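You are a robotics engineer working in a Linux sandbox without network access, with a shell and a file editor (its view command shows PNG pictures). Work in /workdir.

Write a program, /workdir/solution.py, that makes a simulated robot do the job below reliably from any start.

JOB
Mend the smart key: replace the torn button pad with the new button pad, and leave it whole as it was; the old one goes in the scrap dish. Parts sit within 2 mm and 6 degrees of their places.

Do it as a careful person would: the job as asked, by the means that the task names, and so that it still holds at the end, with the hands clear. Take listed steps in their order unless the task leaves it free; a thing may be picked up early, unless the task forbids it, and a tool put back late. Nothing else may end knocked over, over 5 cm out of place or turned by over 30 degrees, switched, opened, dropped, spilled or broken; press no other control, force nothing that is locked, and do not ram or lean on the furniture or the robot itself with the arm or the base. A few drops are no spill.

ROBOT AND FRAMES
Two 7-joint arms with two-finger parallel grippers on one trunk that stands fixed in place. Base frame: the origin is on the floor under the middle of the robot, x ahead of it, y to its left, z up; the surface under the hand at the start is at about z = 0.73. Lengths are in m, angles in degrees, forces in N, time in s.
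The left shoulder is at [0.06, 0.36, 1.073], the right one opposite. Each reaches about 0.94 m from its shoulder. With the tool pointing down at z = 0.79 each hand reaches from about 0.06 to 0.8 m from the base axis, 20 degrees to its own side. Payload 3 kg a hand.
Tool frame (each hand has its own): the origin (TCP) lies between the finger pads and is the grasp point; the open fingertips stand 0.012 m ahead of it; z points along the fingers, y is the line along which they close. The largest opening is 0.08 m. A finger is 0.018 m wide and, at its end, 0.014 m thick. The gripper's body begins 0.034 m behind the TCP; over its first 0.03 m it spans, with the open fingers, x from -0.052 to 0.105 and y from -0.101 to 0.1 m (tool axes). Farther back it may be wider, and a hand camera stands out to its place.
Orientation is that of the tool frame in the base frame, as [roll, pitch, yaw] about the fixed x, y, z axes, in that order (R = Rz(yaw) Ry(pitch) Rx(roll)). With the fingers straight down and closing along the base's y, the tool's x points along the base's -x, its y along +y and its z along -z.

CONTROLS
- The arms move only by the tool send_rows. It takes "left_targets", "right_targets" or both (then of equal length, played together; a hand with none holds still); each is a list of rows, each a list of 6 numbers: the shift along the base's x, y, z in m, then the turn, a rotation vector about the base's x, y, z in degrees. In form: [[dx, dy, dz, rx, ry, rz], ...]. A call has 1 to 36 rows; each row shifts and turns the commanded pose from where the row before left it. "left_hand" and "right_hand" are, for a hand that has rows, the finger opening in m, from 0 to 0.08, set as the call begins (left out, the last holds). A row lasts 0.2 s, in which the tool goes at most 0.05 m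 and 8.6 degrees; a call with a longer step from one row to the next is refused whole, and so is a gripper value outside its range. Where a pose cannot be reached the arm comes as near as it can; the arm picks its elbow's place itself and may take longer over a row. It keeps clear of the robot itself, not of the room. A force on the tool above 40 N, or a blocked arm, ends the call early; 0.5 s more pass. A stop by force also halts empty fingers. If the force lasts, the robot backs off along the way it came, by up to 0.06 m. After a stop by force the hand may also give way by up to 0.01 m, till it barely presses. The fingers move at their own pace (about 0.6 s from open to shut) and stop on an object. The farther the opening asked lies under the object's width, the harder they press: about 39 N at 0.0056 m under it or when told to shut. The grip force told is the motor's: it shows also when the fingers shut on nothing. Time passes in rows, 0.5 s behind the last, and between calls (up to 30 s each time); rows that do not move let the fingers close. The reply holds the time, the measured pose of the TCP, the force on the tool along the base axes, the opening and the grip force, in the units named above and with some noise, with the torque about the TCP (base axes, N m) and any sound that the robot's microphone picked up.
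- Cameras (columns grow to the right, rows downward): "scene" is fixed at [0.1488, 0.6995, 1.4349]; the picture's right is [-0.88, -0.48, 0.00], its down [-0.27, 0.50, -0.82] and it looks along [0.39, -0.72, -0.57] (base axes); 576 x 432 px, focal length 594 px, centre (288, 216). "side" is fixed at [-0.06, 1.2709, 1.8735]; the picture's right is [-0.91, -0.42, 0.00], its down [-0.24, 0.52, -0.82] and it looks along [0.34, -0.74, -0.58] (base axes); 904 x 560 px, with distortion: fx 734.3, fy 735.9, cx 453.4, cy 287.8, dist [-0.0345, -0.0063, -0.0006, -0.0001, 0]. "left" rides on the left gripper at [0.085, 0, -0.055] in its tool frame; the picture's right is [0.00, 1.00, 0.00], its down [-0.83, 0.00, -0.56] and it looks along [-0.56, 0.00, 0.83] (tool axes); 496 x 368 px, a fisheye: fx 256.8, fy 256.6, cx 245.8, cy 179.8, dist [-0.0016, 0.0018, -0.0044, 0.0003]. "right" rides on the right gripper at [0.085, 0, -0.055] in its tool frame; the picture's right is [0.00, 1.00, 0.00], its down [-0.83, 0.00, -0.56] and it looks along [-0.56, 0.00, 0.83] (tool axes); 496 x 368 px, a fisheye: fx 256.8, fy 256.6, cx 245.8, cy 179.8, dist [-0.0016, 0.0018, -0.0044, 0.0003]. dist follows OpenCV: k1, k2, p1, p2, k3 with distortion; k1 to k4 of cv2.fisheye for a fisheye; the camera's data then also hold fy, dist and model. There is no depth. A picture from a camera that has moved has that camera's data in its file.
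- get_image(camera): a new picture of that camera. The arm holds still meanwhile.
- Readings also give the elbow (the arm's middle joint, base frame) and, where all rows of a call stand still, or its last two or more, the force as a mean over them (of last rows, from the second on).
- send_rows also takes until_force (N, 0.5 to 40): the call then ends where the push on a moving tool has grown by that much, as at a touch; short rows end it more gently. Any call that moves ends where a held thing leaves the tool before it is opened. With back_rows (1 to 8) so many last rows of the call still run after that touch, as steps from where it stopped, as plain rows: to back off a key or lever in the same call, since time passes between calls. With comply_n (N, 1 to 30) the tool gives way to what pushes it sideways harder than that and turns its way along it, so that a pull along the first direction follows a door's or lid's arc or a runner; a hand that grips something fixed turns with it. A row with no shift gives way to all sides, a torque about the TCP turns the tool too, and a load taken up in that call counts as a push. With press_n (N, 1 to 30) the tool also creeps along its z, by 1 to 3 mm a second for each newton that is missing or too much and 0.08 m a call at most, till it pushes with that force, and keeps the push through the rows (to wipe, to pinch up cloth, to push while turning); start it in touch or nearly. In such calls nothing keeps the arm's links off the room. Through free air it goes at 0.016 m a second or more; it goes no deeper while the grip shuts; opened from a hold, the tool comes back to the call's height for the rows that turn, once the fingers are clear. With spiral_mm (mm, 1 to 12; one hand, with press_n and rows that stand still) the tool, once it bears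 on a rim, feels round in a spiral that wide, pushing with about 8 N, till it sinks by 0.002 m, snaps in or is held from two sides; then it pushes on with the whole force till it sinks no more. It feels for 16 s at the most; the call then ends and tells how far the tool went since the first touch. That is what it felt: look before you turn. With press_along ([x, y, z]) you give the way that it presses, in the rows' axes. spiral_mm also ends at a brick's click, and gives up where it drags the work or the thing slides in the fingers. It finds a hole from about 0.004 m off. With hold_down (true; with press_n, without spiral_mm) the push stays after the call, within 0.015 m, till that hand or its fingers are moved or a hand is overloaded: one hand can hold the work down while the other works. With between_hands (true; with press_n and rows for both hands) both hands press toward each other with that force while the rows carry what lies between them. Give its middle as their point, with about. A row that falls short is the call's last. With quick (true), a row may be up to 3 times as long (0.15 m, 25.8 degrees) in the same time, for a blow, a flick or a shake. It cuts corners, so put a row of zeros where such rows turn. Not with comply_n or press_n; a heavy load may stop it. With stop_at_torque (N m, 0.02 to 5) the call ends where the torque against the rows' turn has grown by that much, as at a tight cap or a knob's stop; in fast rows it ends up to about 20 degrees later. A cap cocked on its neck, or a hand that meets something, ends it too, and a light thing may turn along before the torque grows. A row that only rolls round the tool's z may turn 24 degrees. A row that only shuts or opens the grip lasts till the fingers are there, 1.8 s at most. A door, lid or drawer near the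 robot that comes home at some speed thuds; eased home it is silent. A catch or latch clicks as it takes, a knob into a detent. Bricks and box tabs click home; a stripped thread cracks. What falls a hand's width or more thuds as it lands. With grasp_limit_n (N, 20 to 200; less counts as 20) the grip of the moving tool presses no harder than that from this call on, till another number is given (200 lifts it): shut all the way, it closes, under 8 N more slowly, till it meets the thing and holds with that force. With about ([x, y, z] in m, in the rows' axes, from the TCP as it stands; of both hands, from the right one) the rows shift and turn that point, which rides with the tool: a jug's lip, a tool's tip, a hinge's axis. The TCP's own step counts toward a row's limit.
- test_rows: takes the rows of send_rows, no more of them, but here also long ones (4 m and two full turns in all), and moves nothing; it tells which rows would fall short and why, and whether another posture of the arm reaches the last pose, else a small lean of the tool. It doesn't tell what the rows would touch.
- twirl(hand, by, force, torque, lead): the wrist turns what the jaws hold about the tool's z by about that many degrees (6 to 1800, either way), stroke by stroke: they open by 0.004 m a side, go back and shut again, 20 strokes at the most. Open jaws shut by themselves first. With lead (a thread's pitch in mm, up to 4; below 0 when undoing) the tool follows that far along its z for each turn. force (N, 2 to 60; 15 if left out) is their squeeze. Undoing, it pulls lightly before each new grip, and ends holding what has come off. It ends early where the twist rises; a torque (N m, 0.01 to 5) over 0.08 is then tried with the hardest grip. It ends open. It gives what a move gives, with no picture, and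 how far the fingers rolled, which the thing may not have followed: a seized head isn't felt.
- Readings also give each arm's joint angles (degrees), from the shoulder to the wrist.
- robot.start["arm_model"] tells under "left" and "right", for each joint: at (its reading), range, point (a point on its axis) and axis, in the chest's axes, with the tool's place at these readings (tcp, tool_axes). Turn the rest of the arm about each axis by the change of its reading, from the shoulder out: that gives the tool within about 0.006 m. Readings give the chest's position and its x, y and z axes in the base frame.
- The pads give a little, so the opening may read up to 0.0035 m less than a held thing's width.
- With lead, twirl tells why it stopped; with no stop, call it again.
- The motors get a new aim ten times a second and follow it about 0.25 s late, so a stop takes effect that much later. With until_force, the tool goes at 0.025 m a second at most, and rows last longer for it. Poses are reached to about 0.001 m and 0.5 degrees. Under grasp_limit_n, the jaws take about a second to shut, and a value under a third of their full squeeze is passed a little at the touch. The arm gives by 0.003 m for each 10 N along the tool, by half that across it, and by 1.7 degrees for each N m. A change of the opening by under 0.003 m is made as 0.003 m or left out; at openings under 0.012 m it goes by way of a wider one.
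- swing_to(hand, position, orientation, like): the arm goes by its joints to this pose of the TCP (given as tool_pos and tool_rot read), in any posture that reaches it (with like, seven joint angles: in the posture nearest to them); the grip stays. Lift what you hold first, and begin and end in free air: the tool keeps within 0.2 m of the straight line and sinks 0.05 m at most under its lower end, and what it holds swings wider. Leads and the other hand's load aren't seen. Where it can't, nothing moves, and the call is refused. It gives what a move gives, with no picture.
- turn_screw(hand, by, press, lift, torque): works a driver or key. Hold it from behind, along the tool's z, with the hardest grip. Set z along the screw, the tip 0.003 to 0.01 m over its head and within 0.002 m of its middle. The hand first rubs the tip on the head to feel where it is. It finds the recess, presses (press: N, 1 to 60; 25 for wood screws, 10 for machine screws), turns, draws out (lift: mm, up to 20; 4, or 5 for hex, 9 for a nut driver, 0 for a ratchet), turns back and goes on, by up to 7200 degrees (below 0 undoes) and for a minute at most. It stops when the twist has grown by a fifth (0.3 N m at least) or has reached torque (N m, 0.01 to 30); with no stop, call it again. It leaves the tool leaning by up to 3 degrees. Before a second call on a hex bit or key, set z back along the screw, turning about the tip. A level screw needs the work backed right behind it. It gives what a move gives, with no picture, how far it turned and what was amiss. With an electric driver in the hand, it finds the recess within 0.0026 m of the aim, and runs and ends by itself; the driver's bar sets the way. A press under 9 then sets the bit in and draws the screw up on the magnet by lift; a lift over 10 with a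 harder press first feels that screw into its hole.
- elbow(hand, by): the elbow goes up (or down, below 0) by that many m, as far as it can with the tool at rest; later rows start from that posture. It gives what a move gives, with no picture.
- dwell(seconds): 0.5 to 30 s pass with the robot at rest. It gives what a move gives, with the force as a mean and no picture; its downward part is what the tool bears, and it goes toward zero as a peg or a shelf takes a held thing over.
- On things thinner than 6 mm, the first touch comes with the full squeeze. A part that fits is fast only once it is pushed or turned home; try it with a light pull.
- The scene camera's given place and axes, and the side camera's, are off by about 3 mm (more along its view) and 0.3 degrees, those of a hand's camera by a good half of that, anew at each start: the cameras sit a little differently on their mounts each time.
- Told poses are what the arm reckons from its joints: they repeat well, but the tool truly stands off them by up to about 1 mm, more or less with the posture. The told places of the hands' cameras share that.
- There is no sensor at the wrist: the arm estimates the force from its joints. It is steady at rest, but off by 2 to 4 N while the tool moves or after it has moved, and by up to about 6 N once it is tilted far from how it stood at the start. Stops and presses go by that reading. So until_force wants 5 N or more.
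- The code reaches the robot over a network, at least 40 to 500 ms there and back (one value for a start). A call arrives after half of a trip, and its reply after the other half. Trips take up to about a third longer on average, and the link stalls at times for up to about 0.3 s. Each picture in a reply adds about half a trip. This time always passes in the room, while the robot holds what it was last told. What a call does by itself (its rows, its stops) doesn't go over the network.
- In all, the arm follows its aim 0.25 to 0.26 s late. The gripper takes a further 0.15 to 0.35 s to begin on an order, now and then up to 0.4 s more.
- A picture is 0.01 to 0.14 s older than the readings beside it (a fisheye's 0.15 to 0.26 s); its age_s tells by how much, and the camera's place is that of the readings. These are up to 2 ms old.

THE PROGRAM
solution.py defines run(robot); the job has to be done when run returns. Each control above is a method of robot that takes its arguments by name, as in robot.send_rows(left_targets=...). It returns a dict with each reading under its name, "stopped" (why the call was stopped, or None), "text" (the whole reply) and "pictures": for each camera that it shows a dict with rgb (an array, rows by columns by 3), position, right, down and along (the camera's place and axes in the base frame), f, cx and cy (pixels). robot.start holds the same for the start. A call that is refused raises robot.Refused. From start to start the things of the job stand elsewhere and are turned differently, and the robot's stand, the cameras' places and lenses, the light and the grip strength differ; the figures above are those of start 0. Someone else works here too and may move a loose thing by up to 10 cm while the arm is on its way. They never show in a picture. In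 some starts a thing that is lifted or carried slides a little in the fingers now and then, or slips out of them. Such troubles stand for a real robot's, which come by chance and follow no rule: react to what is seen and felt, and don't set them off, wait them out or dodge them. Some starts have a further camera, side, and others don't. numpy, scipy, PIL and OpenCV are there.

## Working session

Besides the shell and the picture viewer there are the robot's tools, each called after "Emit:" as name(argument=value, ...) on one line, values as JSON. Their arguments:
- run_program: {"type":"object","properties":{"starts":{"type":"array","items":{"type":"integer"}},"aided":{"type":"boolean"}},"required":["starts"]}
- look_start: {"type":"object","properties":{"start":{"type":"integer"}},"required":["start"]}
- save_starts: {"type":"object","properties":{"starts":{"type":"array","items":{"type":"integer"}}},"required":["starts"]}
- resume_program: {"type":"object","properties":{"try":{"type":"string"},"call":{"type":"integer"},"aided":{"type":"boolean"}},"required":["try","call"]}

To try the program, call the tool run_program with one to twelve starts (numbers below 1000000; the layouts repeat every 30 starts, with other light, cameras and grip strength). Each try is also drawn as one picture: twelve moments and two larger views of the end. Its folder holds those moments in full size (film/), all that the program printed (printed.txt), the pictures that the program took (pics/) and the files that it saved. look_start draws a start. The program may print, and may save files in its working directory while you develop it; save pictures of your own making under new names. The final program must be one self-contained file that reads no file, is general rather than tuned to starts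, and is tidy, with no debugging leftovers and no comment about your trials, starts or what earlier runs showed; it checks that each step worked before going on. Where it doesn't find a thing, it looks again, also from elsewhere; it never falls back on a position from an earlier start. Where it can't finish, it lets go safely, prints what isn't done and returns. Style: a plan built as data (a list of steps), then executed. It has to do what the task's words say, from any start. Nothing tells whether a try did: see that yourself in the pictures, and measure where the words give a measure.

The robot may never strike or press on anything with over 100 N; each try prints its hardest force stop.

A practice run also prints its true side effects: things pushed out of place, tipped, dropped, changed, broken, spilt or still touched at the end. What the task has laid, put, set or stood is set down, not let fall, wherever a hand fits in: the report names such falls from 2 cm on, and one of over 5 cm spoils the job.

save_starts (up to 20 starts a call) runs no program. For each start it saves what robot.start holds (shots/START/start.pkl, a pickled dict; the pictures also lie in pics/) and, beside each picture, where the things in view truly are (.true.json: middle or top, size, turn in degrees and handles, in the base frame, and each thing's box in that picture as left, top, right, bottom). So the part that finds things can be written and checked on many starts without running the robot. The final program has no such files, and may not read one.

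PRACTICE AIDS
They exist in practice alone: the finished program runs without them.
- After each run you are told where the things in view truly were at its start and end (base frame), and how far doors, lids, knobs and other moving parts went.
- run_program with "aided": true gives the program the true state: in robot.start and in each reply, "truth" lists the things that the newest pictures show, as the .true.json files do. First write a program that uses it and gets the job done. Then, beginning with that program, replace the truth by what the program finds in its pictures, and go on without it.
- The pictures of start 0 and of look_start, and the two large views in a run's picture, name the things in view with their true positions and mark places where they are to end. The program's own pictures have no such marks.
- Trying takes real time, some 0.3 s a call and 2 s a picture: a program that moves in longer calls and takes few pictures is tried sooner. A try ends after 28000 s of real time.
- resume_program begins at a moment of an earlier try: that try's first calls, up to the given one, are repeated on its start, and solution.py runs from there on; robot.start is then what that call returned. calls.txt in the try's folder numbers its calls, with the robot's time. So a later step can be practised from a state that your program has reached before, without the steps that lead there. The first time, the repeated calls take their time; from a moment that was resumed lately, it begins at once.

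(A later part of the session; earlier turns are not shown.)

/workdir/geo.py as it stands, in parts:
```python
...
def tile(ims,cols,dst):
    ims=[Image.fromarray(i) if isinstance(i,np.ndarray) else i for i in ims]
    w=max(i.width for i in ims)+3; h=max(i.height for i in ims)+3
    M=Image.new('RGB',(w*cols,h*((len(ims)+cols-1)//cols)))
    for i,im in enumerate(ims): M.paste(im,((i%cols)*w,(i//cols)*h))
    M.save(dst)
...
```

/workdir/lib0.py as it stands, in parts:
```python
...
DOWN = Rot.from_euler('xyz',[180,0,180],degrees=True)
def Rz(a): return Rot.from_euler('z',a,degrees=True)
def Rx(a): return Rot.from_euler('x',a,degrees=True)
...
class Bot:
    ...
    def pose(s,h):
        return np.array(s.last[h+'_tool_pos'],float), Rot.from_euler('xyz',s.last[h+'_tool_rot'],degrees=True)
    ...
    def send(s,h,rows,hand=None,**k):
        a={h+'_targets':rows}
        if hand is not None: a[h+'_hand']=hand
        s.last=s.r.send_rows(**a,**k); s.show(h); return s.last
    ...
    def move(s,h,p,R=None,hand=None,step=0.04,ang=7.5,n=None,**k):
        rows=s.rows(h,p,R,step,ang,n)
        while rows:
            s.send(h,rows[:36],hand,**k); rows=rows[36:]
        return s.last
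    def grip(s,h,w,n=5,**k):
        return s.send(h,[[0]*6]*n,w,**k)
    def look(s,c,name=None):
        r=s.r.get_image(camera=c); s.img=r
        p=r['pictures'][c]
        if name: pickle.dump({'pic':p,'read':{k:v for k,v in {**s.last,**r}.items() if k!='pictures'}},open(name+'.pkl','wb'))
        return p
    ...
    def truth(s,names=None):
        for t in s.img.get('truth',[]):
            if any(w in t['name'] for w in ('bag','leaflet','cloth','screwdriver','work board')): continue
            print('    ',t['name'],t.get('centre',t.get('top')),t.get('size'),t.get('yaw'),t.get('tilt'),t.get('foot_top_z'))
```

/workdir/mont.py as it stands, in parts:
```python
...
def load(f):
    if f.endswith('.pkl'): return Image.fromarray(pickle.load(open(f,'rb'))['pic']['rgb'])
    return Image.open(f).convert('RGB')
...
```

Emit:
run_program(starts=[0], aided=true)

```text
start 0: the program ran to its end; ended at 52 s after 42 calls; force stops 0; side effects: sk cover is still touched; picture: runs/008_start0/film.png
truly, at the start (base frame, m): new button pad middle [0.331, -0.014, 0.747], turned -62.0 degrees; smart key cover middle [0.465, -0.01, 0.763], turned -90.0 degrees; scrap top [0.607, -0.016, 0.734], turned -87.0 degrees; smart key leaflet middle [0.806, 0.136, 0.863], turned -91.0 degrees; smart key shell middle [0.465, -0.003, 0.757], turned -90.0 degrees; polishing cloth middle [0.507, 0.353, 0.755], its own corners [[0.464, 0.328, 0.748], [0.518, 0.255, 0.733], [0.56, 0.352, 0.733], [0.444, 0.466, 0.733]], 22% lying open; scrap dish middle [0.607, -0.016, 0.74], turned -87.0 degrees; open plastic bag middle [0.8, -0.195, 0.789]; pad rest middle [0.331, -0.014, 0.738], turned -62.0 degrees; small plastic bag middle [0.808, -0.302, 0.744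]
truly, at the end (base frame, m): new button pad middle [0.331, -0.014, 0.747], turned -62.0 degrees; smart key circuit board middle [0.465, -0.01, 0.761], turned -90.0 degrees; cell carrier middle [0.465, -0.01, 0.763], turned -90.0 degrees; large coin cell middle [0.465, -0.024, 0.765], turned -90.0 degrees; smart key cover middle [0.465, -0.317, 0.944], turned -90.0 degrees; torn button pad middle [0.465, -0.01, 0.755], turned -90.0 degrees; scrap top [0.607, -0.016, 0.734], turned -87.0 degrees; smart key shell middle [0.465, -0.004, 0.757], turned -90.0 degrees; pad rest middle [0.331, -0.014, 0.738], turned -62.0 degrees; scrap dish middle [0.607, -0.016, 0.74], turned -87.0 degrees; polishing cloth middle [0.507, 0.353, 0.755], its own corners [[0.464, 0.328, 0.748], [0.518, 0.255, 0.733], [0.56, 0.352, 0.733], [0.444, 0.466, 0.733]], 22% lying open; smart key leaflet middle [0.806, 0.136, 0.863], turned -91.0 degrees; open plastic bag middle [0.8, -0.195, 0.789]; small plastic bag middle [0.808, -0.302, 0.744]; small plastic bag middle [0.813, -0.385, 0.744]; yellow screwdriver middle [0.795, -0.507, 0.75], turned 92.0 degrees
6, 0.0728, 0.8246] [179.9, 30.0, 89.8] F [0.5, 0.8, -2.2] T [-0.15, -0.23, 0.01] gap 0.0799 0.0 stop None [] []
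t 42.2 right [0.4649, -0.3098, 0.9494] [179.7, -0.1, -90.1] F [0.2, 2.4, 0.2] T [-0.17, 0.02, 0.05] gap 0.0415 38.8 stop None [] []
t 43.9 left [0.4657, -0.0096, 0.7901] [179.9, -0.1, 90.0] F [-0.9, -0.3, -0.6] T [0.05, -0.15, -0.04] gap 0.0799 0.1 stop None [] []
     new button pad [0.331, -0.014, 0.747] [0.056, 0.028, 0.006] -62.0 0 [0.744, 0.75]
     smart key circuit board [0.465, -0.01, 0.761] [0.077, 0.035, 0.005] -90.0 0 [0.758, 0.764]
     cell carrier [0.465, -0.01, 0.763] [0.077, 0.035, 0.005] -90.0 0 [0.76, 0.765]
     large coin cell [0.465, -0.024, 0.765] [0.024, 0.024, 0.005] -90.0 0 [0.763, 0.768]
     smart key cover [0.466, -0.317, 0.944] [0.084, 0.042, 0.016] -90.0 35 [0.913, 0.975]
     scrap [0.607, -0.016, 0.734] [0.094, 0.064] -87.0 None None
     smart key shell [0.465, -0.004, 0.757] [0.097, 0.042, 0.01] -90.0 0 [0.752, 0.762]
     pad rest [0.331, -0.014, 0.738] [0.068, 0.036, 0.016] -62.0 0 [0.73, 0.746]
     scrap dish [0.607, -0.016, 0.74] [0.1, 0.07, 0.02] -87.0 0 [0.73, 0.75]
t 45.3 left [0.4645, -0.0705, 0.7901] [179.9, -0.1, 90.0] F [1.7, 0.4, -1.3] T [-0.04, 0.15, 0.08] gap 0.0799 0.1 stop None [] []
t 48.8 left [0.4646, -0.0098, 0.7901] [-179.8, -0.1, -180.0] F [0.2, 0.7, 0.2] T [0.03, -0.15, -0.04] gap 0.0799 0.0 stop None [] []
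t 50.2 left [0.5245, -0.01, 0.7902] [179.8, 0.2, 179.7] F [-1.9, 0.0, 0.1] T [0.01, -0.23, -0.01] gap 0.0799 0.1 stop None [] []
t 52.1 left [0.4452, -0.01, 0.7851] [-179.8, 29.7, -179.8] F [0.3, 0.4, 0.4] T [0.01, -0.1, 0.04] gap 0.0799 0.0 stop None [] []
     new button pad [0.331, -0.014, 0.747] [0.056, 0.028, 0.006] -62.0 0 [0.744, 0.75]
     smart key circuit board [0.465, -0.01, 0.761] [0.077, 0.035, 0.005] -90.0 0 [0.758, 0.764]
     cell carrier [0.465, -0.01, 0.763] [0.077, 0.035, 0.005] -90.0 0 [0.76, 0.765]
     large coin cell [0.465, -0.024, 0.765] [0.024, 0.024, 0.005] -90.0 0 [0.763, 0.768]
     smart key cover [0.465, -0.317, 0.944] [0.084, 0.042, 0.016] -90.0 35 [0.914, 0.975]
     torn button pad [0.465, -0.01, 0.755] [0.056, 0.028, 0.006] -90.0 0 [0.752, 0.759]
     scrap [0.607, -0.016, 0.734] [0.094, 0.064] -87.0 None None
     smart key shell [0.465, -0.004, 0.757] [0.097, 0.042, 0.01] -90.0 0 [0.752, 0.762]
     pad rest [0.331, -0.014, 0.738] [0.068, 0.036, 0.016] -62.0 0 [0.73, 0.746]
     scrap dish [0.607, -0.016, 0.74] [0.1, 0.07, 0.02] -87.0 0 [0.73, 0.75]
```

```bash
cd /workdir; R=$(ls -d runs/* | tail -1); grep -v "new button\|scrap\|pad rest\|joint\|chest\|elbow" $R/printed.txt | cut -c1-220 | head -48; python3 mont.py v/a.png $R/{j0,j1,j2,j3,j4,c0}.pkl -s 1.6 -g 0.8
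```

```text
t 3.2 left [0.4996, 0.2497, 1.0001] [179.9, 30.0, 89.9] F [0.3, 0.3, -3.0] T [-0.11, -0.14, 0.09] gap 0.0358 0.0 stop None [] []
t 6.5 right [0.4654, -0.0058, 0.8294] [179.9, 35.0, -89.8] F [-0.1, -2.1, 2.1] T [0.05, -0.19, 0.0] gap 0.0581 0.1 stop None [] []
t 7.8 right [0.4649, -0.0081, 0.7726] [179.8, 35.1, -90.0] F [-1.6, -1.9, 1.2] T [0.05, -0.19, -0.1] gap 0.0581 0.0 stop None [] []
t 8.7 right [0.4654, -0.007, 0.7717] [-179.6, 35.2, -90.2] F [-0.8, -1.8, 2.3] T [-0.05, -0.2, -0.03] gap 0.0581 0.1 stop None [] []
t 10.8 left [0.4641, 0.0728, 0.8269] [180.0, 30.0, 90.2] F [-0.7, -0.2, -3.2] T [-0.06, -0.32, 0.21] gap 0.0358 0.1 stop None [] []
t 13.6 left [0.4654, 0.0469, 0.7637] [-179.9, 30.0, 89.7] F [-0.4, 0.4, -2.4] T [-0.03, -0.13, 0.24] gap 0.0358 0.0 stop None [] []
t 14.4 left [0.4654, 0.047, 0.7634] [-179.9, 30.0, 89.7] F [-0.4, 0.3, -3.3] T [-0.09, -0.1, 0.25] gap 0.0358 0.0 stop None [] []
t 16.7 left [0.4653, 0.0472, 0.7648] [-179.9, 30.0, 90.2] F [-0.3, -0.4, -3.9] T [-0.09, -0.32, 0.19] gap 0.025 38.9 stop None [] []
t 18.5 left [0.4654, 0.0471, 0.7648] [-179.9, 30.0, 90.2] F [-1.3, -0.1, 1.7] T [-0.07, -0.27, 0.15] gap 0.025 39.3 stop None [] []
t 20.8 right [0.4653, -0.007, 0.772] [-179.6, 35.1, -90.3] F [-0.6, -0.5, 3.0] T [-0.09, -0.15, 0.01] gap 0.0415 38.9 stop None [] []
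     smart key cover [0.465, -0.01, 0.763] [0.084, 0.042, 0.016] -91.0 0 [0.755, 0.771]
     smart key shell [0.465, -0.004, 0.757] [0.097, 0.042, 0.01] -91.0 0 [0.752, 0.762]
t 23.1 right [0.4653, -0.0067, 0.7744] [-179.5, 35.0, -90.2] F [-0.9, -1.7, 0.3] T [0.13, -0.22, -0.08] gap 0.0415 39.1 stop None [('heard', 'pop')] []
t 23.1 left [0.4654, 0.047, 0.7647] [180.0, 30.3, 90.1] F [-0.7, 0.5, 1.3] T [-0.39, -0.12, 0.14] gap 0.025 38.7 stop None [('heard', 'pop')] []
     cell carrier [0.465, -0.01, 0.763] [0.077, 0.035, 0.005] -90.0 0 [0.76, 0.765]
     smart key cover [0.465, -0.01, 0.765] [0.084, 0.042, 0.016] -90.0 0 [0.757, 0.774]
     smart key shell [0.465, -0.004, 0.757] [0.097, 0.042, 0.01] -91.0 0 [0.752, 0.762]
t 25.4 right [0.4649, -0.0072, 0.7739] [-179.6, 35.0, -90.2] F [-0.9, -1.2, 0.9] T [0.03, -0.19, -0.02] gap 0.0415 38.9 stop None [] []
t 25.4 left [0.4655, 0.0469, 0.7647] [-180.0, 30.1, 90.1] F [-0.7, 0.4, 1.7] T [-0.24, -0.17, 0.17] gap 0.025 39.2 stop None [] []
     cell carrier [0.465, -0.01, 0.763] [0.077, 0.035, 0.005] -90.0 0 [0.76, 0.765]
     smart key cover [0.465, -0.01, 0.765] [0.084, 0.042, 0.016] -91.0 0 [0.757, 0.773]
     smart key shell [0.465, -0.004, 0.757] [0.097, 0.042, 0.01] -90.0 0 [0.752, 0.762]
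t 26.9 right [0.4649, -0.007, 0.775] [-179.5, 35.0, -90.2] F [-1.2, -1.5, 0.3] T [0.13, -0.08, 0.01] gap 0.0415 38.9 stop None [] []
t 26.9 left [0.4656, 0.0469, 0.7647] [-180.0, 30.1, 90.1] F [0.1, -0.4, 2.2] T [-0.22, -0.16, 0.15] gap 0.025 39.2 stop None [] []
     cell carrier [0.465, -0.01, 0.763] [0.077, 0.035, 0.005] -90.0 0 [0.76, 0.765]
     smart key cover [0.465, -0.01, 0.766] [0.084, 0.042, 0.016] -91.0 0 [0.758, 0.774]
     smart key shell [0.465, -0.004, 0.757] [0.097, 0.042, 0.01] -90.0 0 [0.752, 0.762]
t 28.5 right [0.4648, -0.0068, 0.7761] [-179.5, 35.0, -90.2] F [-1.1, -1.2, -0.5] T [0.02, -0.14, 0.02] gap 0.0415 38.7 stop None [] []
t 28.5 left [0.4656, 0.0469, 0.7647] [-180.0, 30.1, 90.1] F [-0.5, 0.8, 2.0] T [-0.24, -0.12, 0.14] gap 0.025 39.0 stop None [] []
     cell carrier [0.465, -0.01, 0.763] [0.077, 0.035, 0.005] -90.0 0 [0.76, 0.765]
     smart key cover [0.465, -0.01, 0.767] [0.084, 0.042, 0.016] -91.0 0 [0.759, 0.775]
     smart key shell [0.465, -0.004, 0.757] [0.097, 0.042, 0.01] -90.0 0 [0.752, 0.762]
t 30.1 right [0.4648, -0.0069, 0.7769] [-179.5, 35.0, -90.2] F [-0.9, -0.5, -0.3] T [-0.06, -0.14, 0.02] gap 0.0415 39.3 stop None [] []
t 30.1 left [0.4656, 0.0469, 0.7647] [-180.0, 30.1, 90.1] F [-0.1, -0.2, 1.9] T [-0.23, -0.13, 0.16] gap 0.025 38.7 stop None [] []
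     cell carrier [0.465, -0.01, 0.763] [0.077, 0.035, 0.005] -90.0 0 [0.76, 0.765]
     large coin cell [0.465, -0.024, 0.765] [0.024, 0.024, 0.005] -90.0 0 [0.763, 0.768]
     smart key cover [0.465, -0.01, 0.768] [0.084, 0.042, 0.016] -91.0 0 [0.76, 0.776]
     smart key shell [0.465, -0.004, 0.757] [0.097, 0.042, 0.01] -90.0 0 [0.752, 0.762]
t 31.6 right [0.4648, -0.007, 0.7781] [-179.5, 35.0, -90.2] F [-0.9, -0.8, -0.8] T [-0.04, -0.11, -0.04] gap 0.0415 38.8 stop None [] []
t 31.6 left [0.4656, 0.0469, 0.7647] [-180.0, 30.1, 90.1] F [-0.2, 0.2, 1.7] T [-0.21, -0.14, 0.14] gap 0.025 38.6 stop None [] []
     cell carrier [0.465, -0.01, 0.763] [0.077, 0.035, 0.005] -90.0 0 [0.76, 0.765]
     large coin cell [0.465, -0.024, 0.765] [0.024, 0.024, 0.005] -90.0 0 [0.763, 0.768]
     smart key cover [0.465, -0.01, 0.769] [0.084, 0.042, 0.016] -90.0 0 [0.761, 0.777]
     smart key shell [0.465, -0.004, 0.757] [0.097, 0.042, 0.01] -90.0 0 [0.752, 0.762]
t 34.0 right [0.4652, -0.0276, 0.8299] [-179.6, 35.0, -90.2] F [0.3, -0.7, -1.4] T [0.0, -0.15, 0.18] gap 0.0415 38.8 stop None [] []
     smart key circuit board [0.465, -0.01, 0.761] [0.077, 0.035, 0.005] -90.0 0 [0.758, 0.764]
     cell carrier [0.465, -0.01, 0.763] [0.077, 0.035, 0.005] -90.0 0 [0.76, 0.765]
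     large coin cell [0.465, -0.024, 0.765] [0.024, 0.024, 0.005] -90.0 0 [0.763, 0.768]
```

View /workdir/v/a.png

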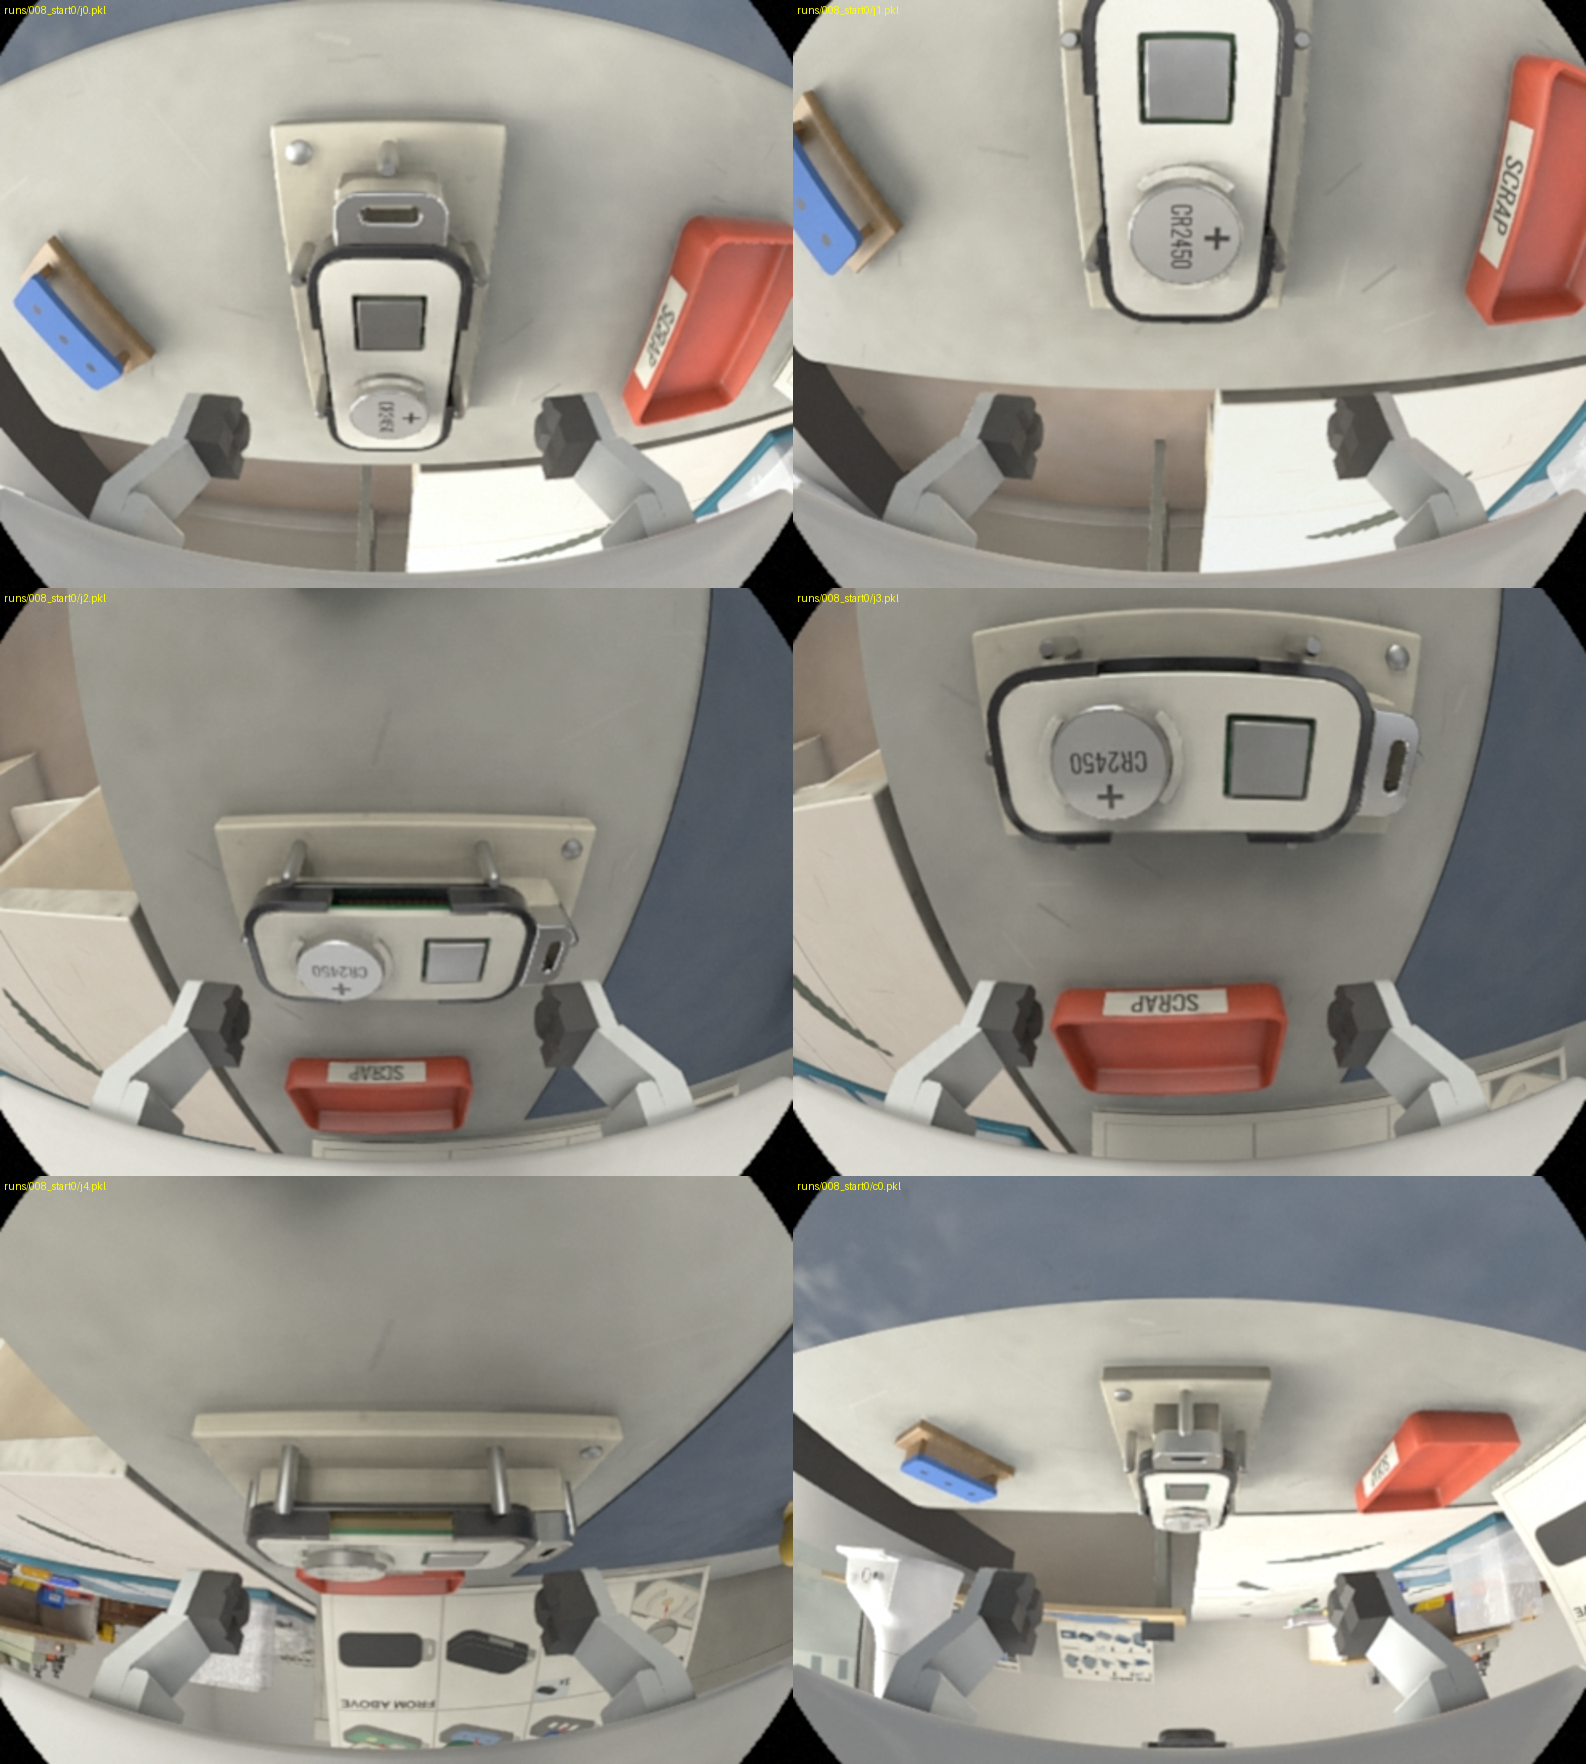

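```bash
cd /workdir; python3 -c "
from geo import *
ims=[]
for s in range(30):
    d=pickle.load(open(f'shots/{s}/start.pkl','rb'))
    T={t['name']:t for f in ('scene','side','left','right') for t in json.load(open(f'shots/{s}/pics/000_{f}.true.json'))['things']}
    c=T['smart key cover']['centre']
    p=d['pictures']['scene']
    im=Image.fromarray(p['rgb']).resize((288,216)); dr=ImageDraw.Draw(im); dr.text((2,2),str(s),fill=(255,255,0))
    ims.append(im)
    print(s,np.round(p['position'],2),p['rgb'].shape,p['f'],[ (d['pictures'][h]['rgb'].shape,d['pictures'][h]['f'],d['pictures'][h].get('model')) for h in ('left','right')], d['left_tool_rot'])
tile(ims,5,'v/a.png')
"

```

```text
0 [0.15 0.7  1.43] (432, 576, 3) 593.5 [((368, 496, 3), 256.8, 'fisheye'), ((368, 496, 3), 256.8, 'fisheye')] [180.0, 0.0, -180.0]
1 [0.95 0.01 1.61] (432, 576, 3) 485.4 [((368, 496, 3), 256.8, 'fisheye'), ((368, 496, 3), 256.8, 'fisheye')] [180.0, 0.0, 180.0]
2 [0.02 0.86 1.63] (432, 576, 3) 593.5 [((368, 496, 3), 256.8, 'fisheye'), ((368, 496, 3), 256.8, 'fisheye')] [180.0, 0.0, 180.0]
3 [-0.01  1.35  1.97] (432, 576, 3) 593.5 [((368, 496, 3), 256.8, 'fisheye'), ((368, 496, 3), 256.8, 'fisheye')] [180.0, 0.0, -179.9]
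4 [0.25 0.73 1.4 ] (432, 576, 3) 518.6 [((368, 496, 3), 256.8, 'fisheye'), ((368, 496, 3), 256.8, 'fisheye')] [-180.0, 0.0, 180.0]
5 [0.32 0.7  1.46] (432, 576, 3) 562.8 [((368, 496, 3), 256.8, 'fisheye'), ((368, 496, 3), 256.8, 'fisheye')] [-179.9, 0.0, -179.8]
6 [0.24 0.67 1.39] (432, 576, 3) 517.4 [((368, 496, 3), 256.8, 'fisheye'), ((368, 496, 3), 256.8, 'fisheye')] [-180.0, 0.0, -179.9]
7 [0.06 0.94 1.58] (432, 576, 3) 593.5 [((368, 496, 3), 256.8, 'fisheye'), ((368, 496, 3), 256.8, 'fisheye')] [-180.0, 0.0, -179.9]
8 [ 0.17 -0.83  1.55] (432, 576, 3) 593.5 [((368, 496, 3), 256.8, 'fisheye'), ((368, 496, 3), 256.8, 'fisheye')] [-180.0, 0.0, -180.0]
9 [0.35 0.6  1.46] (432, 576, 3) 527.0 [((368, 496, 3), 256.8, 'fisheye'), ((368, 496, 3), 256.8, 'fisheye')] [-180.0, 0.0, 180.0]
10 [ 0.97 -0.09  1.57] (432, 576, 3) 499.9 [((368, 496, 3), 256.8, 'fisheye'), ((368, 496, 3), 256.8, 'fisheye')] [180.0, 0.0, -179.9]
11 [ 0.97 -0.39  1.58] (432, 576, 3) 593.5 [((368, 496, 3), 256.8, 'fisheye'), ((368, 496, 3), 256.8, 'fisheye')] [179.9, 0.1, 179.8]
12 [-0.27  1.47  2.2 ] (432, 576, 3) 593.5 [((368, 496, 3), 256.8, 'fisheye'), ((368, 496, 3), 256.8, 'fisheye')] [-180.0, 0.0, -179.9]
13 [0.29 0.66 1.36] (432, 576, 3) 537.9 [((368, 496, 3), 256.8, 'fisheye'), ((368, 496, 3), 256.8, 'fisheye')] [-180.0, 0.0, 180.0]
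14 [0.3  0.59 1.52] (432, 576, 3) 593.5 [((368, 496, 3), 256.8, 'fisheye'), ((368, 496, 3), 256.8, 'fisheye')] [-180.0, 0.0, -180.0]
15 [ 1.16 -0.03  1.49] (432, 576, 3) 523.5 [((368, 496, 3), 256.8, 'fisheye'), ((368, 496, 3), 256.8, 'fisheye')] [180.0, 0.1, 180.0]
16 [ 0.14 -0.59  1.33] (432, 576, 3) 593.5 [((368, 496, 3), 256.8, 'fisheye'), ((368, 496, 3), 256.8, 'fisheye')] [-180.0, -0.1, -180.0]
17 [0.23 0.66 1.48] (432, 576, 3) 513.2 [((368, 496, 3), 256.8, 'fisheye'), ((368, 496, 3), 256.8, 'fisheye')] [-180.0, 0.1, 180.0]
18 [0.25 0.94 1.67] (432, 576, 3) 593.5 [((368, 496, 3), 256.8, 'fisheye'), ((368, 496, 3), 256.8, 'fisheye')] [-180.0, 0.0, -179.9]
19 [ 0.08 -0.93  1.54] (432, 576, 3) 593.5 [((368, 496, 3), 256.8, 'fisheye'), ((368, 496, 3), 256.8, 'fisheye')] [180.0, 0.0, 180.0]
20 [ 1.22 -0.33  1.82] (432, 576, 3) 593.5 [((368, 496, 3), 256.8, 'fisheye'), ((368, 496, 3), 256.8, 'fisheye')] [-180.0, 0.0, -179.9]
21 [0.12 0.65 1.47] (432, 576, 3) 593.5 [((368, 496, 3), 256.8, 'fisheye'), ((368, 496, 3), 256.8, 'fisheye')] [180.0, 0.0, 180.0]
22 [0.11 0.84 1.74] (432, 576, 3) 593.5 [((368, 496, 3), 256.8, 'fisheye'), ((368, 496, 3), 256.8, 'fisheye')] [180.0, 0.0, -179.9]
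23 [-0.07  1.22  1.83] (432, 576, 3) 593.5 [((368, 496, 3), 256.8, 'fisheye'), ((368, 496, 3), 256.8, 'fisheye')] [-180.0, 0.0, -180.0]
24 [ 0.9  -0.48  1.59] (432, 576, 3) 593.5 [((368, 496, 3), 256.8, 'fisheye'), ((368, 496, 3), 256.8, 'fisheye')] [-180.0, 0.0, -180.0]
25 [0.3  0.8  1.37] (432, 576, 3) 546.0 [((368, 496, 3), 256.8, 'fisheye'), ((368, 496, 3), 256.8, 'fisheye')] [-180.0, 0.1, -179.8]
26 [0.3  0.92 1.71] (432, 576, 3) 593.5 [((368, 496, 3), 256.8, 'fisheye'), ((368, 496, 3), 256.8, 'fisheye')] [-180.0, 0.0, -180.0]
27 [-0.21  1.14  1.96] (432, 576, 3) 593.5 [((368, 496, 3), 256.8, 'fisheye'), ((368, 496, 3), 256.8, 'fisheye')] [180.0, -0.1, -179.9]
28 [0.22 0.68 1.45] (432, 576, 3) 532.3 [((368, 496, 3), 256.8, 'fisheye'), ((368, 496, 3), 256.8, 'fisheye')] [180.0, 0.0, -179.9]
29 [-0.03 -0.85  1.7 ] (432, 576, 3) 593.5 [((368, 496, 3), 256.8, 'fisheye'), ((368, 496, 3), 256.8, 'fisheye')] [-180.0, -0.1, 180.0]
```

View /workdir/v/a.png

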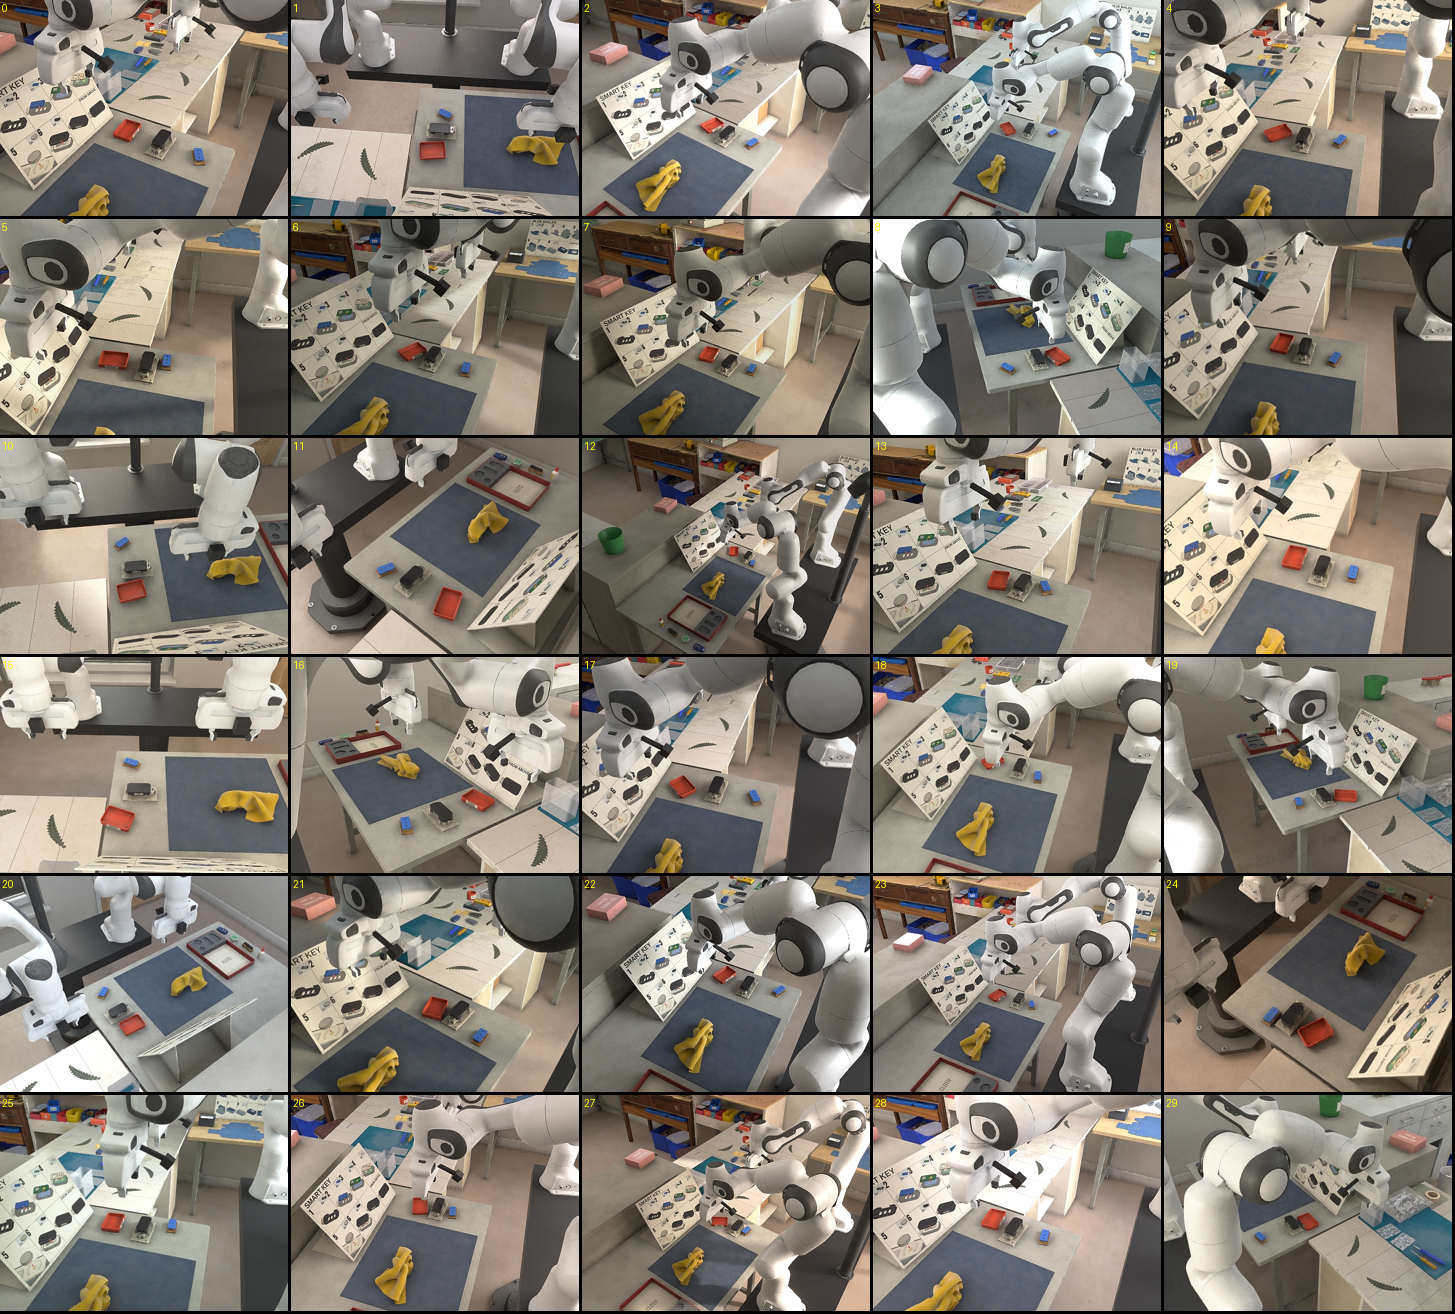

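```bash
cd /workdir; cat >> lib0.py <<'E'
    def to(s,h,p,R=None,hand=None,**k):
        s.move(h,p,R,hand,**k)
        p0,R0=s.pose(h)
        if np.linalg.norm(p0-p)>0.0004: s.move(h,p,R)
    def touch(s,h,d,f=6,step=0.001):
        n=int(np.ceil(d/step))
        return s.send(h,[[0,0,-d/n,0,0,0]]*n,until_force=f)
    def views(s,c,name,h='right'):
        for i,(yaw,back,up) in enumerate([(90,0,0.03),(90,-0.05,0.035),(45,0,0.03),(0,0,0.03),(0,-0.06,0.035),(180,0,0.03)]):
            R=Rz(yaw)*DOWN
            s.move(h,np.array(c)+R.apply([back,0,0])+[0,0,up],R,0.08)
            s.look(h,'%s%d'%(name,i))
        s.truth()
E
cat > main.py <<'E'
def run(robot):
    b=Bot(robot)
    K=np.array([0.465,-0.010,0])
    th,ph=35,25
    R=Rz(90)*DOWN
    RR=Rx(ph)*R; RL=Rx(-th)*Rz(-90)*DOWN
    b.move('left',[0.5,0.3,1.0],RL,0.036)
    b.move('right',K+[0,0.0,0.85],R)
    b.views(K+[0,0,0.771],'cov')
    b.move('right',K+[0,0.0,0.83],RR,0.058)
    b.to('right',K+[0,0.0,0.772],RR,step=0.02)
    c,s=np.cos(np.radians(th)),np.sin(np.radians(th))
    ui=0.0435; zi=0.7585
    P=K+[0,ui+0.009*c+0.012*s,zi-0.009*s+0.012*c]
    zl=RL.apply([0,0,1])
    b.move('left',P-0.05*zl+[0,0,0.02],RL)
    b.to('left',P,RL,step=0.02)
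    b.grip('left',0.0,6)
    b.send('left',[[0,0,-0.001,0,0,0]]*2+[[0]*6]*2)
    b.grip('right',0.0,6); b.look('right','covh0')
    b.send('right',[[0,0,0.001,0,0,0]]*8+[[0,0,0.004,0,0,0]]*3); b.look('right','covh1'); b.truth()
    b.grip('left',0.036)
    b.move('left',P-0.05*zl+[0,0,0.02],RL,0.08)
    b.move('left',K+[0.0,0.33,0.92],RL)
    C=K+[-0.06,0.14,0]
    b.move('right',C+[0,0,0.792],RR); b.move('right',C+[0,0,0.755],RR,step=0.02); b.touch('right',0.012); b.look('right','covh2'); b.truth()
    b.grip('right',0.06); b.move('right',C+[0,0,0.80],RR)
    b.views(C+[0,0,0.746],'covt')
    b.move('right',K+[0,0,0.80],R)
    b.views(K+[0,0,0.765],'stk')
    b.move('right',K+[0,0,0.80],R,0.048)
    b.to('right',K+[0,0,0.775],R); b.touch('right',0.012); b.look('right','stkh0')
    b.send('right',[[0,0,0.0025,0,0,0]]); b.grip('right',0.0,6); b.look('right','stkh1')
    b.send('right',[[0,0,0.002,0,0,0]]*5+[[0,0,0.005,0,0,0]]*3); b.look('right','stkh2'); b.truth()
    S=K+[0.05,0.14,0]
    b.move('right',S+[0,0,0.79],R); b.move('right',S+[0,0,0.75],R,step=0.02); b.touch('right',0.012); b.look('right','stkh3'); b.truth()
    b.grip('right',0.05); b.move('right',S+[0,0,0.80],R)
    b.views(S+[0,0,0.74],'stkt')
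    b.move('right',K+[0,0,0.80],R)
    b.views(K+[0,0,0.762],'old')
    b.move('right',K+[0,0,0.80],R,0.042)
    b.to('right',K+[0,0,0.775],R); b.touch('right',0.012); b.look('right','oldh0')
    b.send('right',[[0,0,0.0025,0,0,0]]); b.grip('right',0.0,8,grasp_limit_n=20); b.look('right','oldh1')
    b.send('right',[[0,0,0.002,0,0,0]]*5+[[0,0,0.005,0,0,0]]*3); b.look('right','oldh2'); b.truth()
    D=np.array([0.607,-0.016,0])
    b.move('right',D+[0,0,0.79],R); b.move('right',D+[0,0,0.755],R,step=0.02); b.touch('right',0.014); b.look('right','oldh3'); b.truth()
    b.grip('right',0.034); b.move('right',D+[0,0,0.80],R); b.look('right','dish')
    b.move('right',K+[0,0,0.80],R)
    b.views(K+[0,0,0.762],'emp')
    N=np.array([0.331,-0.014,0])
    b.move('right',N+[0,0,0.81],R)
    b.views(N+[0,0,0.755],'new')
E
cat lib0.py main.py > solution.py
```

```text
(no output)
```

Emit:
run_program(starts=[0], aided=true)

```text
start 0: the program ran to its end; ended at 202 s after 144 calls; force stops 0; side effects: sk shell was pushed out of place; picture: runs/009_start0/film.png
truly, at the start (base frame, m): new button pad middle [0.331, -0.014, 0.747], turned -62.0 degrees; smart key cover middle [0.465, -0.01, 0.763], turned -90.0 degrees; scrap top [0.607, -0.016, 0.734], turned -87.0 degrees; smart key leaflet middle [0.806, 0.136, 0.863], turned -91.0 degrees; smart key shell middle [0.465, -0.003, 0.757], turned -90.0 degrees; polishing cloth middle [0.507, 0.353, 0.755], its own corners [[0.464, 0.328, 0.748], [0.518, 0.255, 0.733], [0.56, 0.352, 0.733], [0.444, 0.466, 0.733]], 22% lying open; scrap dish middle [0.607, -0.016, 0.74], turned -87.0 degrees; open plastic bag middle [0.8, -0.195, 0.789]; pad rest middle [0.331, -0.014, 0.738], turned -62.0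 degrees; small plastic bag middle [0.808, -0.302, 0.744]
truly, at the end (base frame, m): new button pad middle [0.331, -0.014, 0.747], turned -62.0 degrees; smart key circuit board middle [0.516, 0.13, 0.741], turned -90.0 degrees; cell carrier middle [0.516, 0.13, 0.743], turned -90.0 degrees; large coin cell middle [0.516, 0.116, 0.745], turned -90.0 degrees; smart key cover middle [0.405, 0.131, 0.74], turned -90.0 degrees; scrap top [0.606, -0.016, 0.734], turned -87.0 degrees; pad rest middle [0.331, -0.014, 0.738], turned -62.0 degrees; polishing cloth middle [0.507, 0.353, 0.755], its own corners [[0.464, 0.328, 0.748], [0.518, 0.255, 0.733], [0.56, 0.352, 0.733], [0.444, 0.466, 0.733]], 22% lying open; smart key shell middle [0.516, 0.137, 0.737], turned -90.0 degrees; scrap dish middle [0.606, -0.016, 0.74], turned -87.0 degrees; care kit case middle [0.45, 0.645, 0.744], turned -90.0 degrees; smart key leaflet middle [0.806, 0.136, 0.863], turned -91.0 degrees
] gap 0.0797 0.0 stop None [] []
t 185.6 right [0.4646, -0.0094, 0.7922] [179.9, -0.2, 0.3] F [1.4, -0.5, 0.4] T [-0.02, 0.14, -0.01] gap 0.0797 0.0 stop None [] []
     new button pad [0.331, -0.014, 0.747] [0.056, 0.028, 0.006] -62.0 0 [0.744, 0.75]
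     smart key circuit board [0.516, 0.13, 0.741] [0.077, 0.035, 0.005] -90.0 0 [0.738, 0.744]
     cell carrier [0.516, 0.13, 0.743] [0.077, 0.035, 0.005] -90.0 0 [0.74, 0.745]
     large coin cell [0.516, 0.116, 0.745] [0.024, 0.024, 0.005] -90.0 0 [0.743, 0.748]
     smart key cover [0.405, 0.131, 0.74] [0.084, 0.042, 0.016] -90.0 0 [0.732, 0.748]
     scrap [0.606, -0.016, 0.734] [0.094, 0.064] -87.0 None None
     pad rest [0.331, -0.014, 0.738] [0.068, 0.036, 0.016] -62.0 0 [0.73, 0.746]
     scrap dish [0.606, -0.016, 0.74] [0.1, 0.07, 0.02] -87.0 0 [0.73, 0.75]
     smart key shell [0.516, 0.137, 0.737] [0.097, 0.042, 0.01] -90.0 0 [0.732, 0.742]
     care kit case [0.45, 0.645, 0.744] [0.204, 0.314, 0.028] -90.0 0 [0.73, 0.758]
t 189.1 right [0.3307, -0.0158, 0.81] [179.9, 0.4, -90.6] F [1.0, -1.1, -0.5] T [0.09, 0.03, 0.05] gap 0.0797 0.0 stop None [] []
t 190.0 right [0.3308, -0.0128, 0.7856] [-179.9, 0.0, -89.9] F [-0.7, -2.0, -0.9] T [0.24, -0.06, 0.01] gap 0.0797 0.1 stop None [] []
t 191.4 right [0.3309, 0.035, 0.7893] [-180.0, -0.2, -89.9] F [0.4, -1.2, 0.8] T [0.31, 0.03, 0.01] gap 0.0797 0.1 stop None [] []
t 193.7 right [0.331, -0.0134, 0.7862] [179.8, 0.4, -135.4] F [0.1, -0.8, -0.6] T [-0.01, -0.02, 0.01] gap 0.0797 0.1 stop None [] []
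t 195.9 right [0.3314, -0.0145, 0.784] [-179.9, -0.7, -179.8] F [-0.3, -0.5, 0.9] T [0.04, -0.05, 0.07] gap 0.0797 0.1 stop None [] []
t 197.2 right [0.3914, -0.0139, 0.7899] [-179.8, 0.4, 180.0] F [-1.9, -0.3, 0.9] T [-0.01, -0.29, 0.04] gap 0.0797 0.1 stop None [] []
t 201.9 right [0.351, -0.0129, 0.7873] [179.8, -0.1, 59.3] F [0.5, -1.3, -0.4] T [0.14, -0.04, -0.03] gap 0.0797 0.0 stop None [] []
     new button pad [0.331, -0.014, 0.747] [0.056, 0.028, 0.006] -62.0 0 [0.744, 0.75]
     smart key cover [0.405, 0.131, 0.74] [0.084, 0.042, 0.016] -90.0 0 [0.732, 0.748]
     scrap [0.606, -0.016, 0.734] [0.094, 0.064] -87.0 None None
     pad rest [0.331, -0.014, 0.738] [0.068, 0.036, 0.016] -62.0 0 [0.73, 0.746]
     smart key shell [0.516, 0.137, 0.737] [0.097, 0.042, 0.01] -90.0 0 [0.732, 0.742]
     scrap dish [0.606, -0.016, 0.74] [0.1, 0.07, 0.02] -87.0 0 [0.73, 0.75]
     care kit case [0.45, 0.645, 0.744] [0.204, 0.314, 0.028] -90.0 0 [0.73, 0.758]
```

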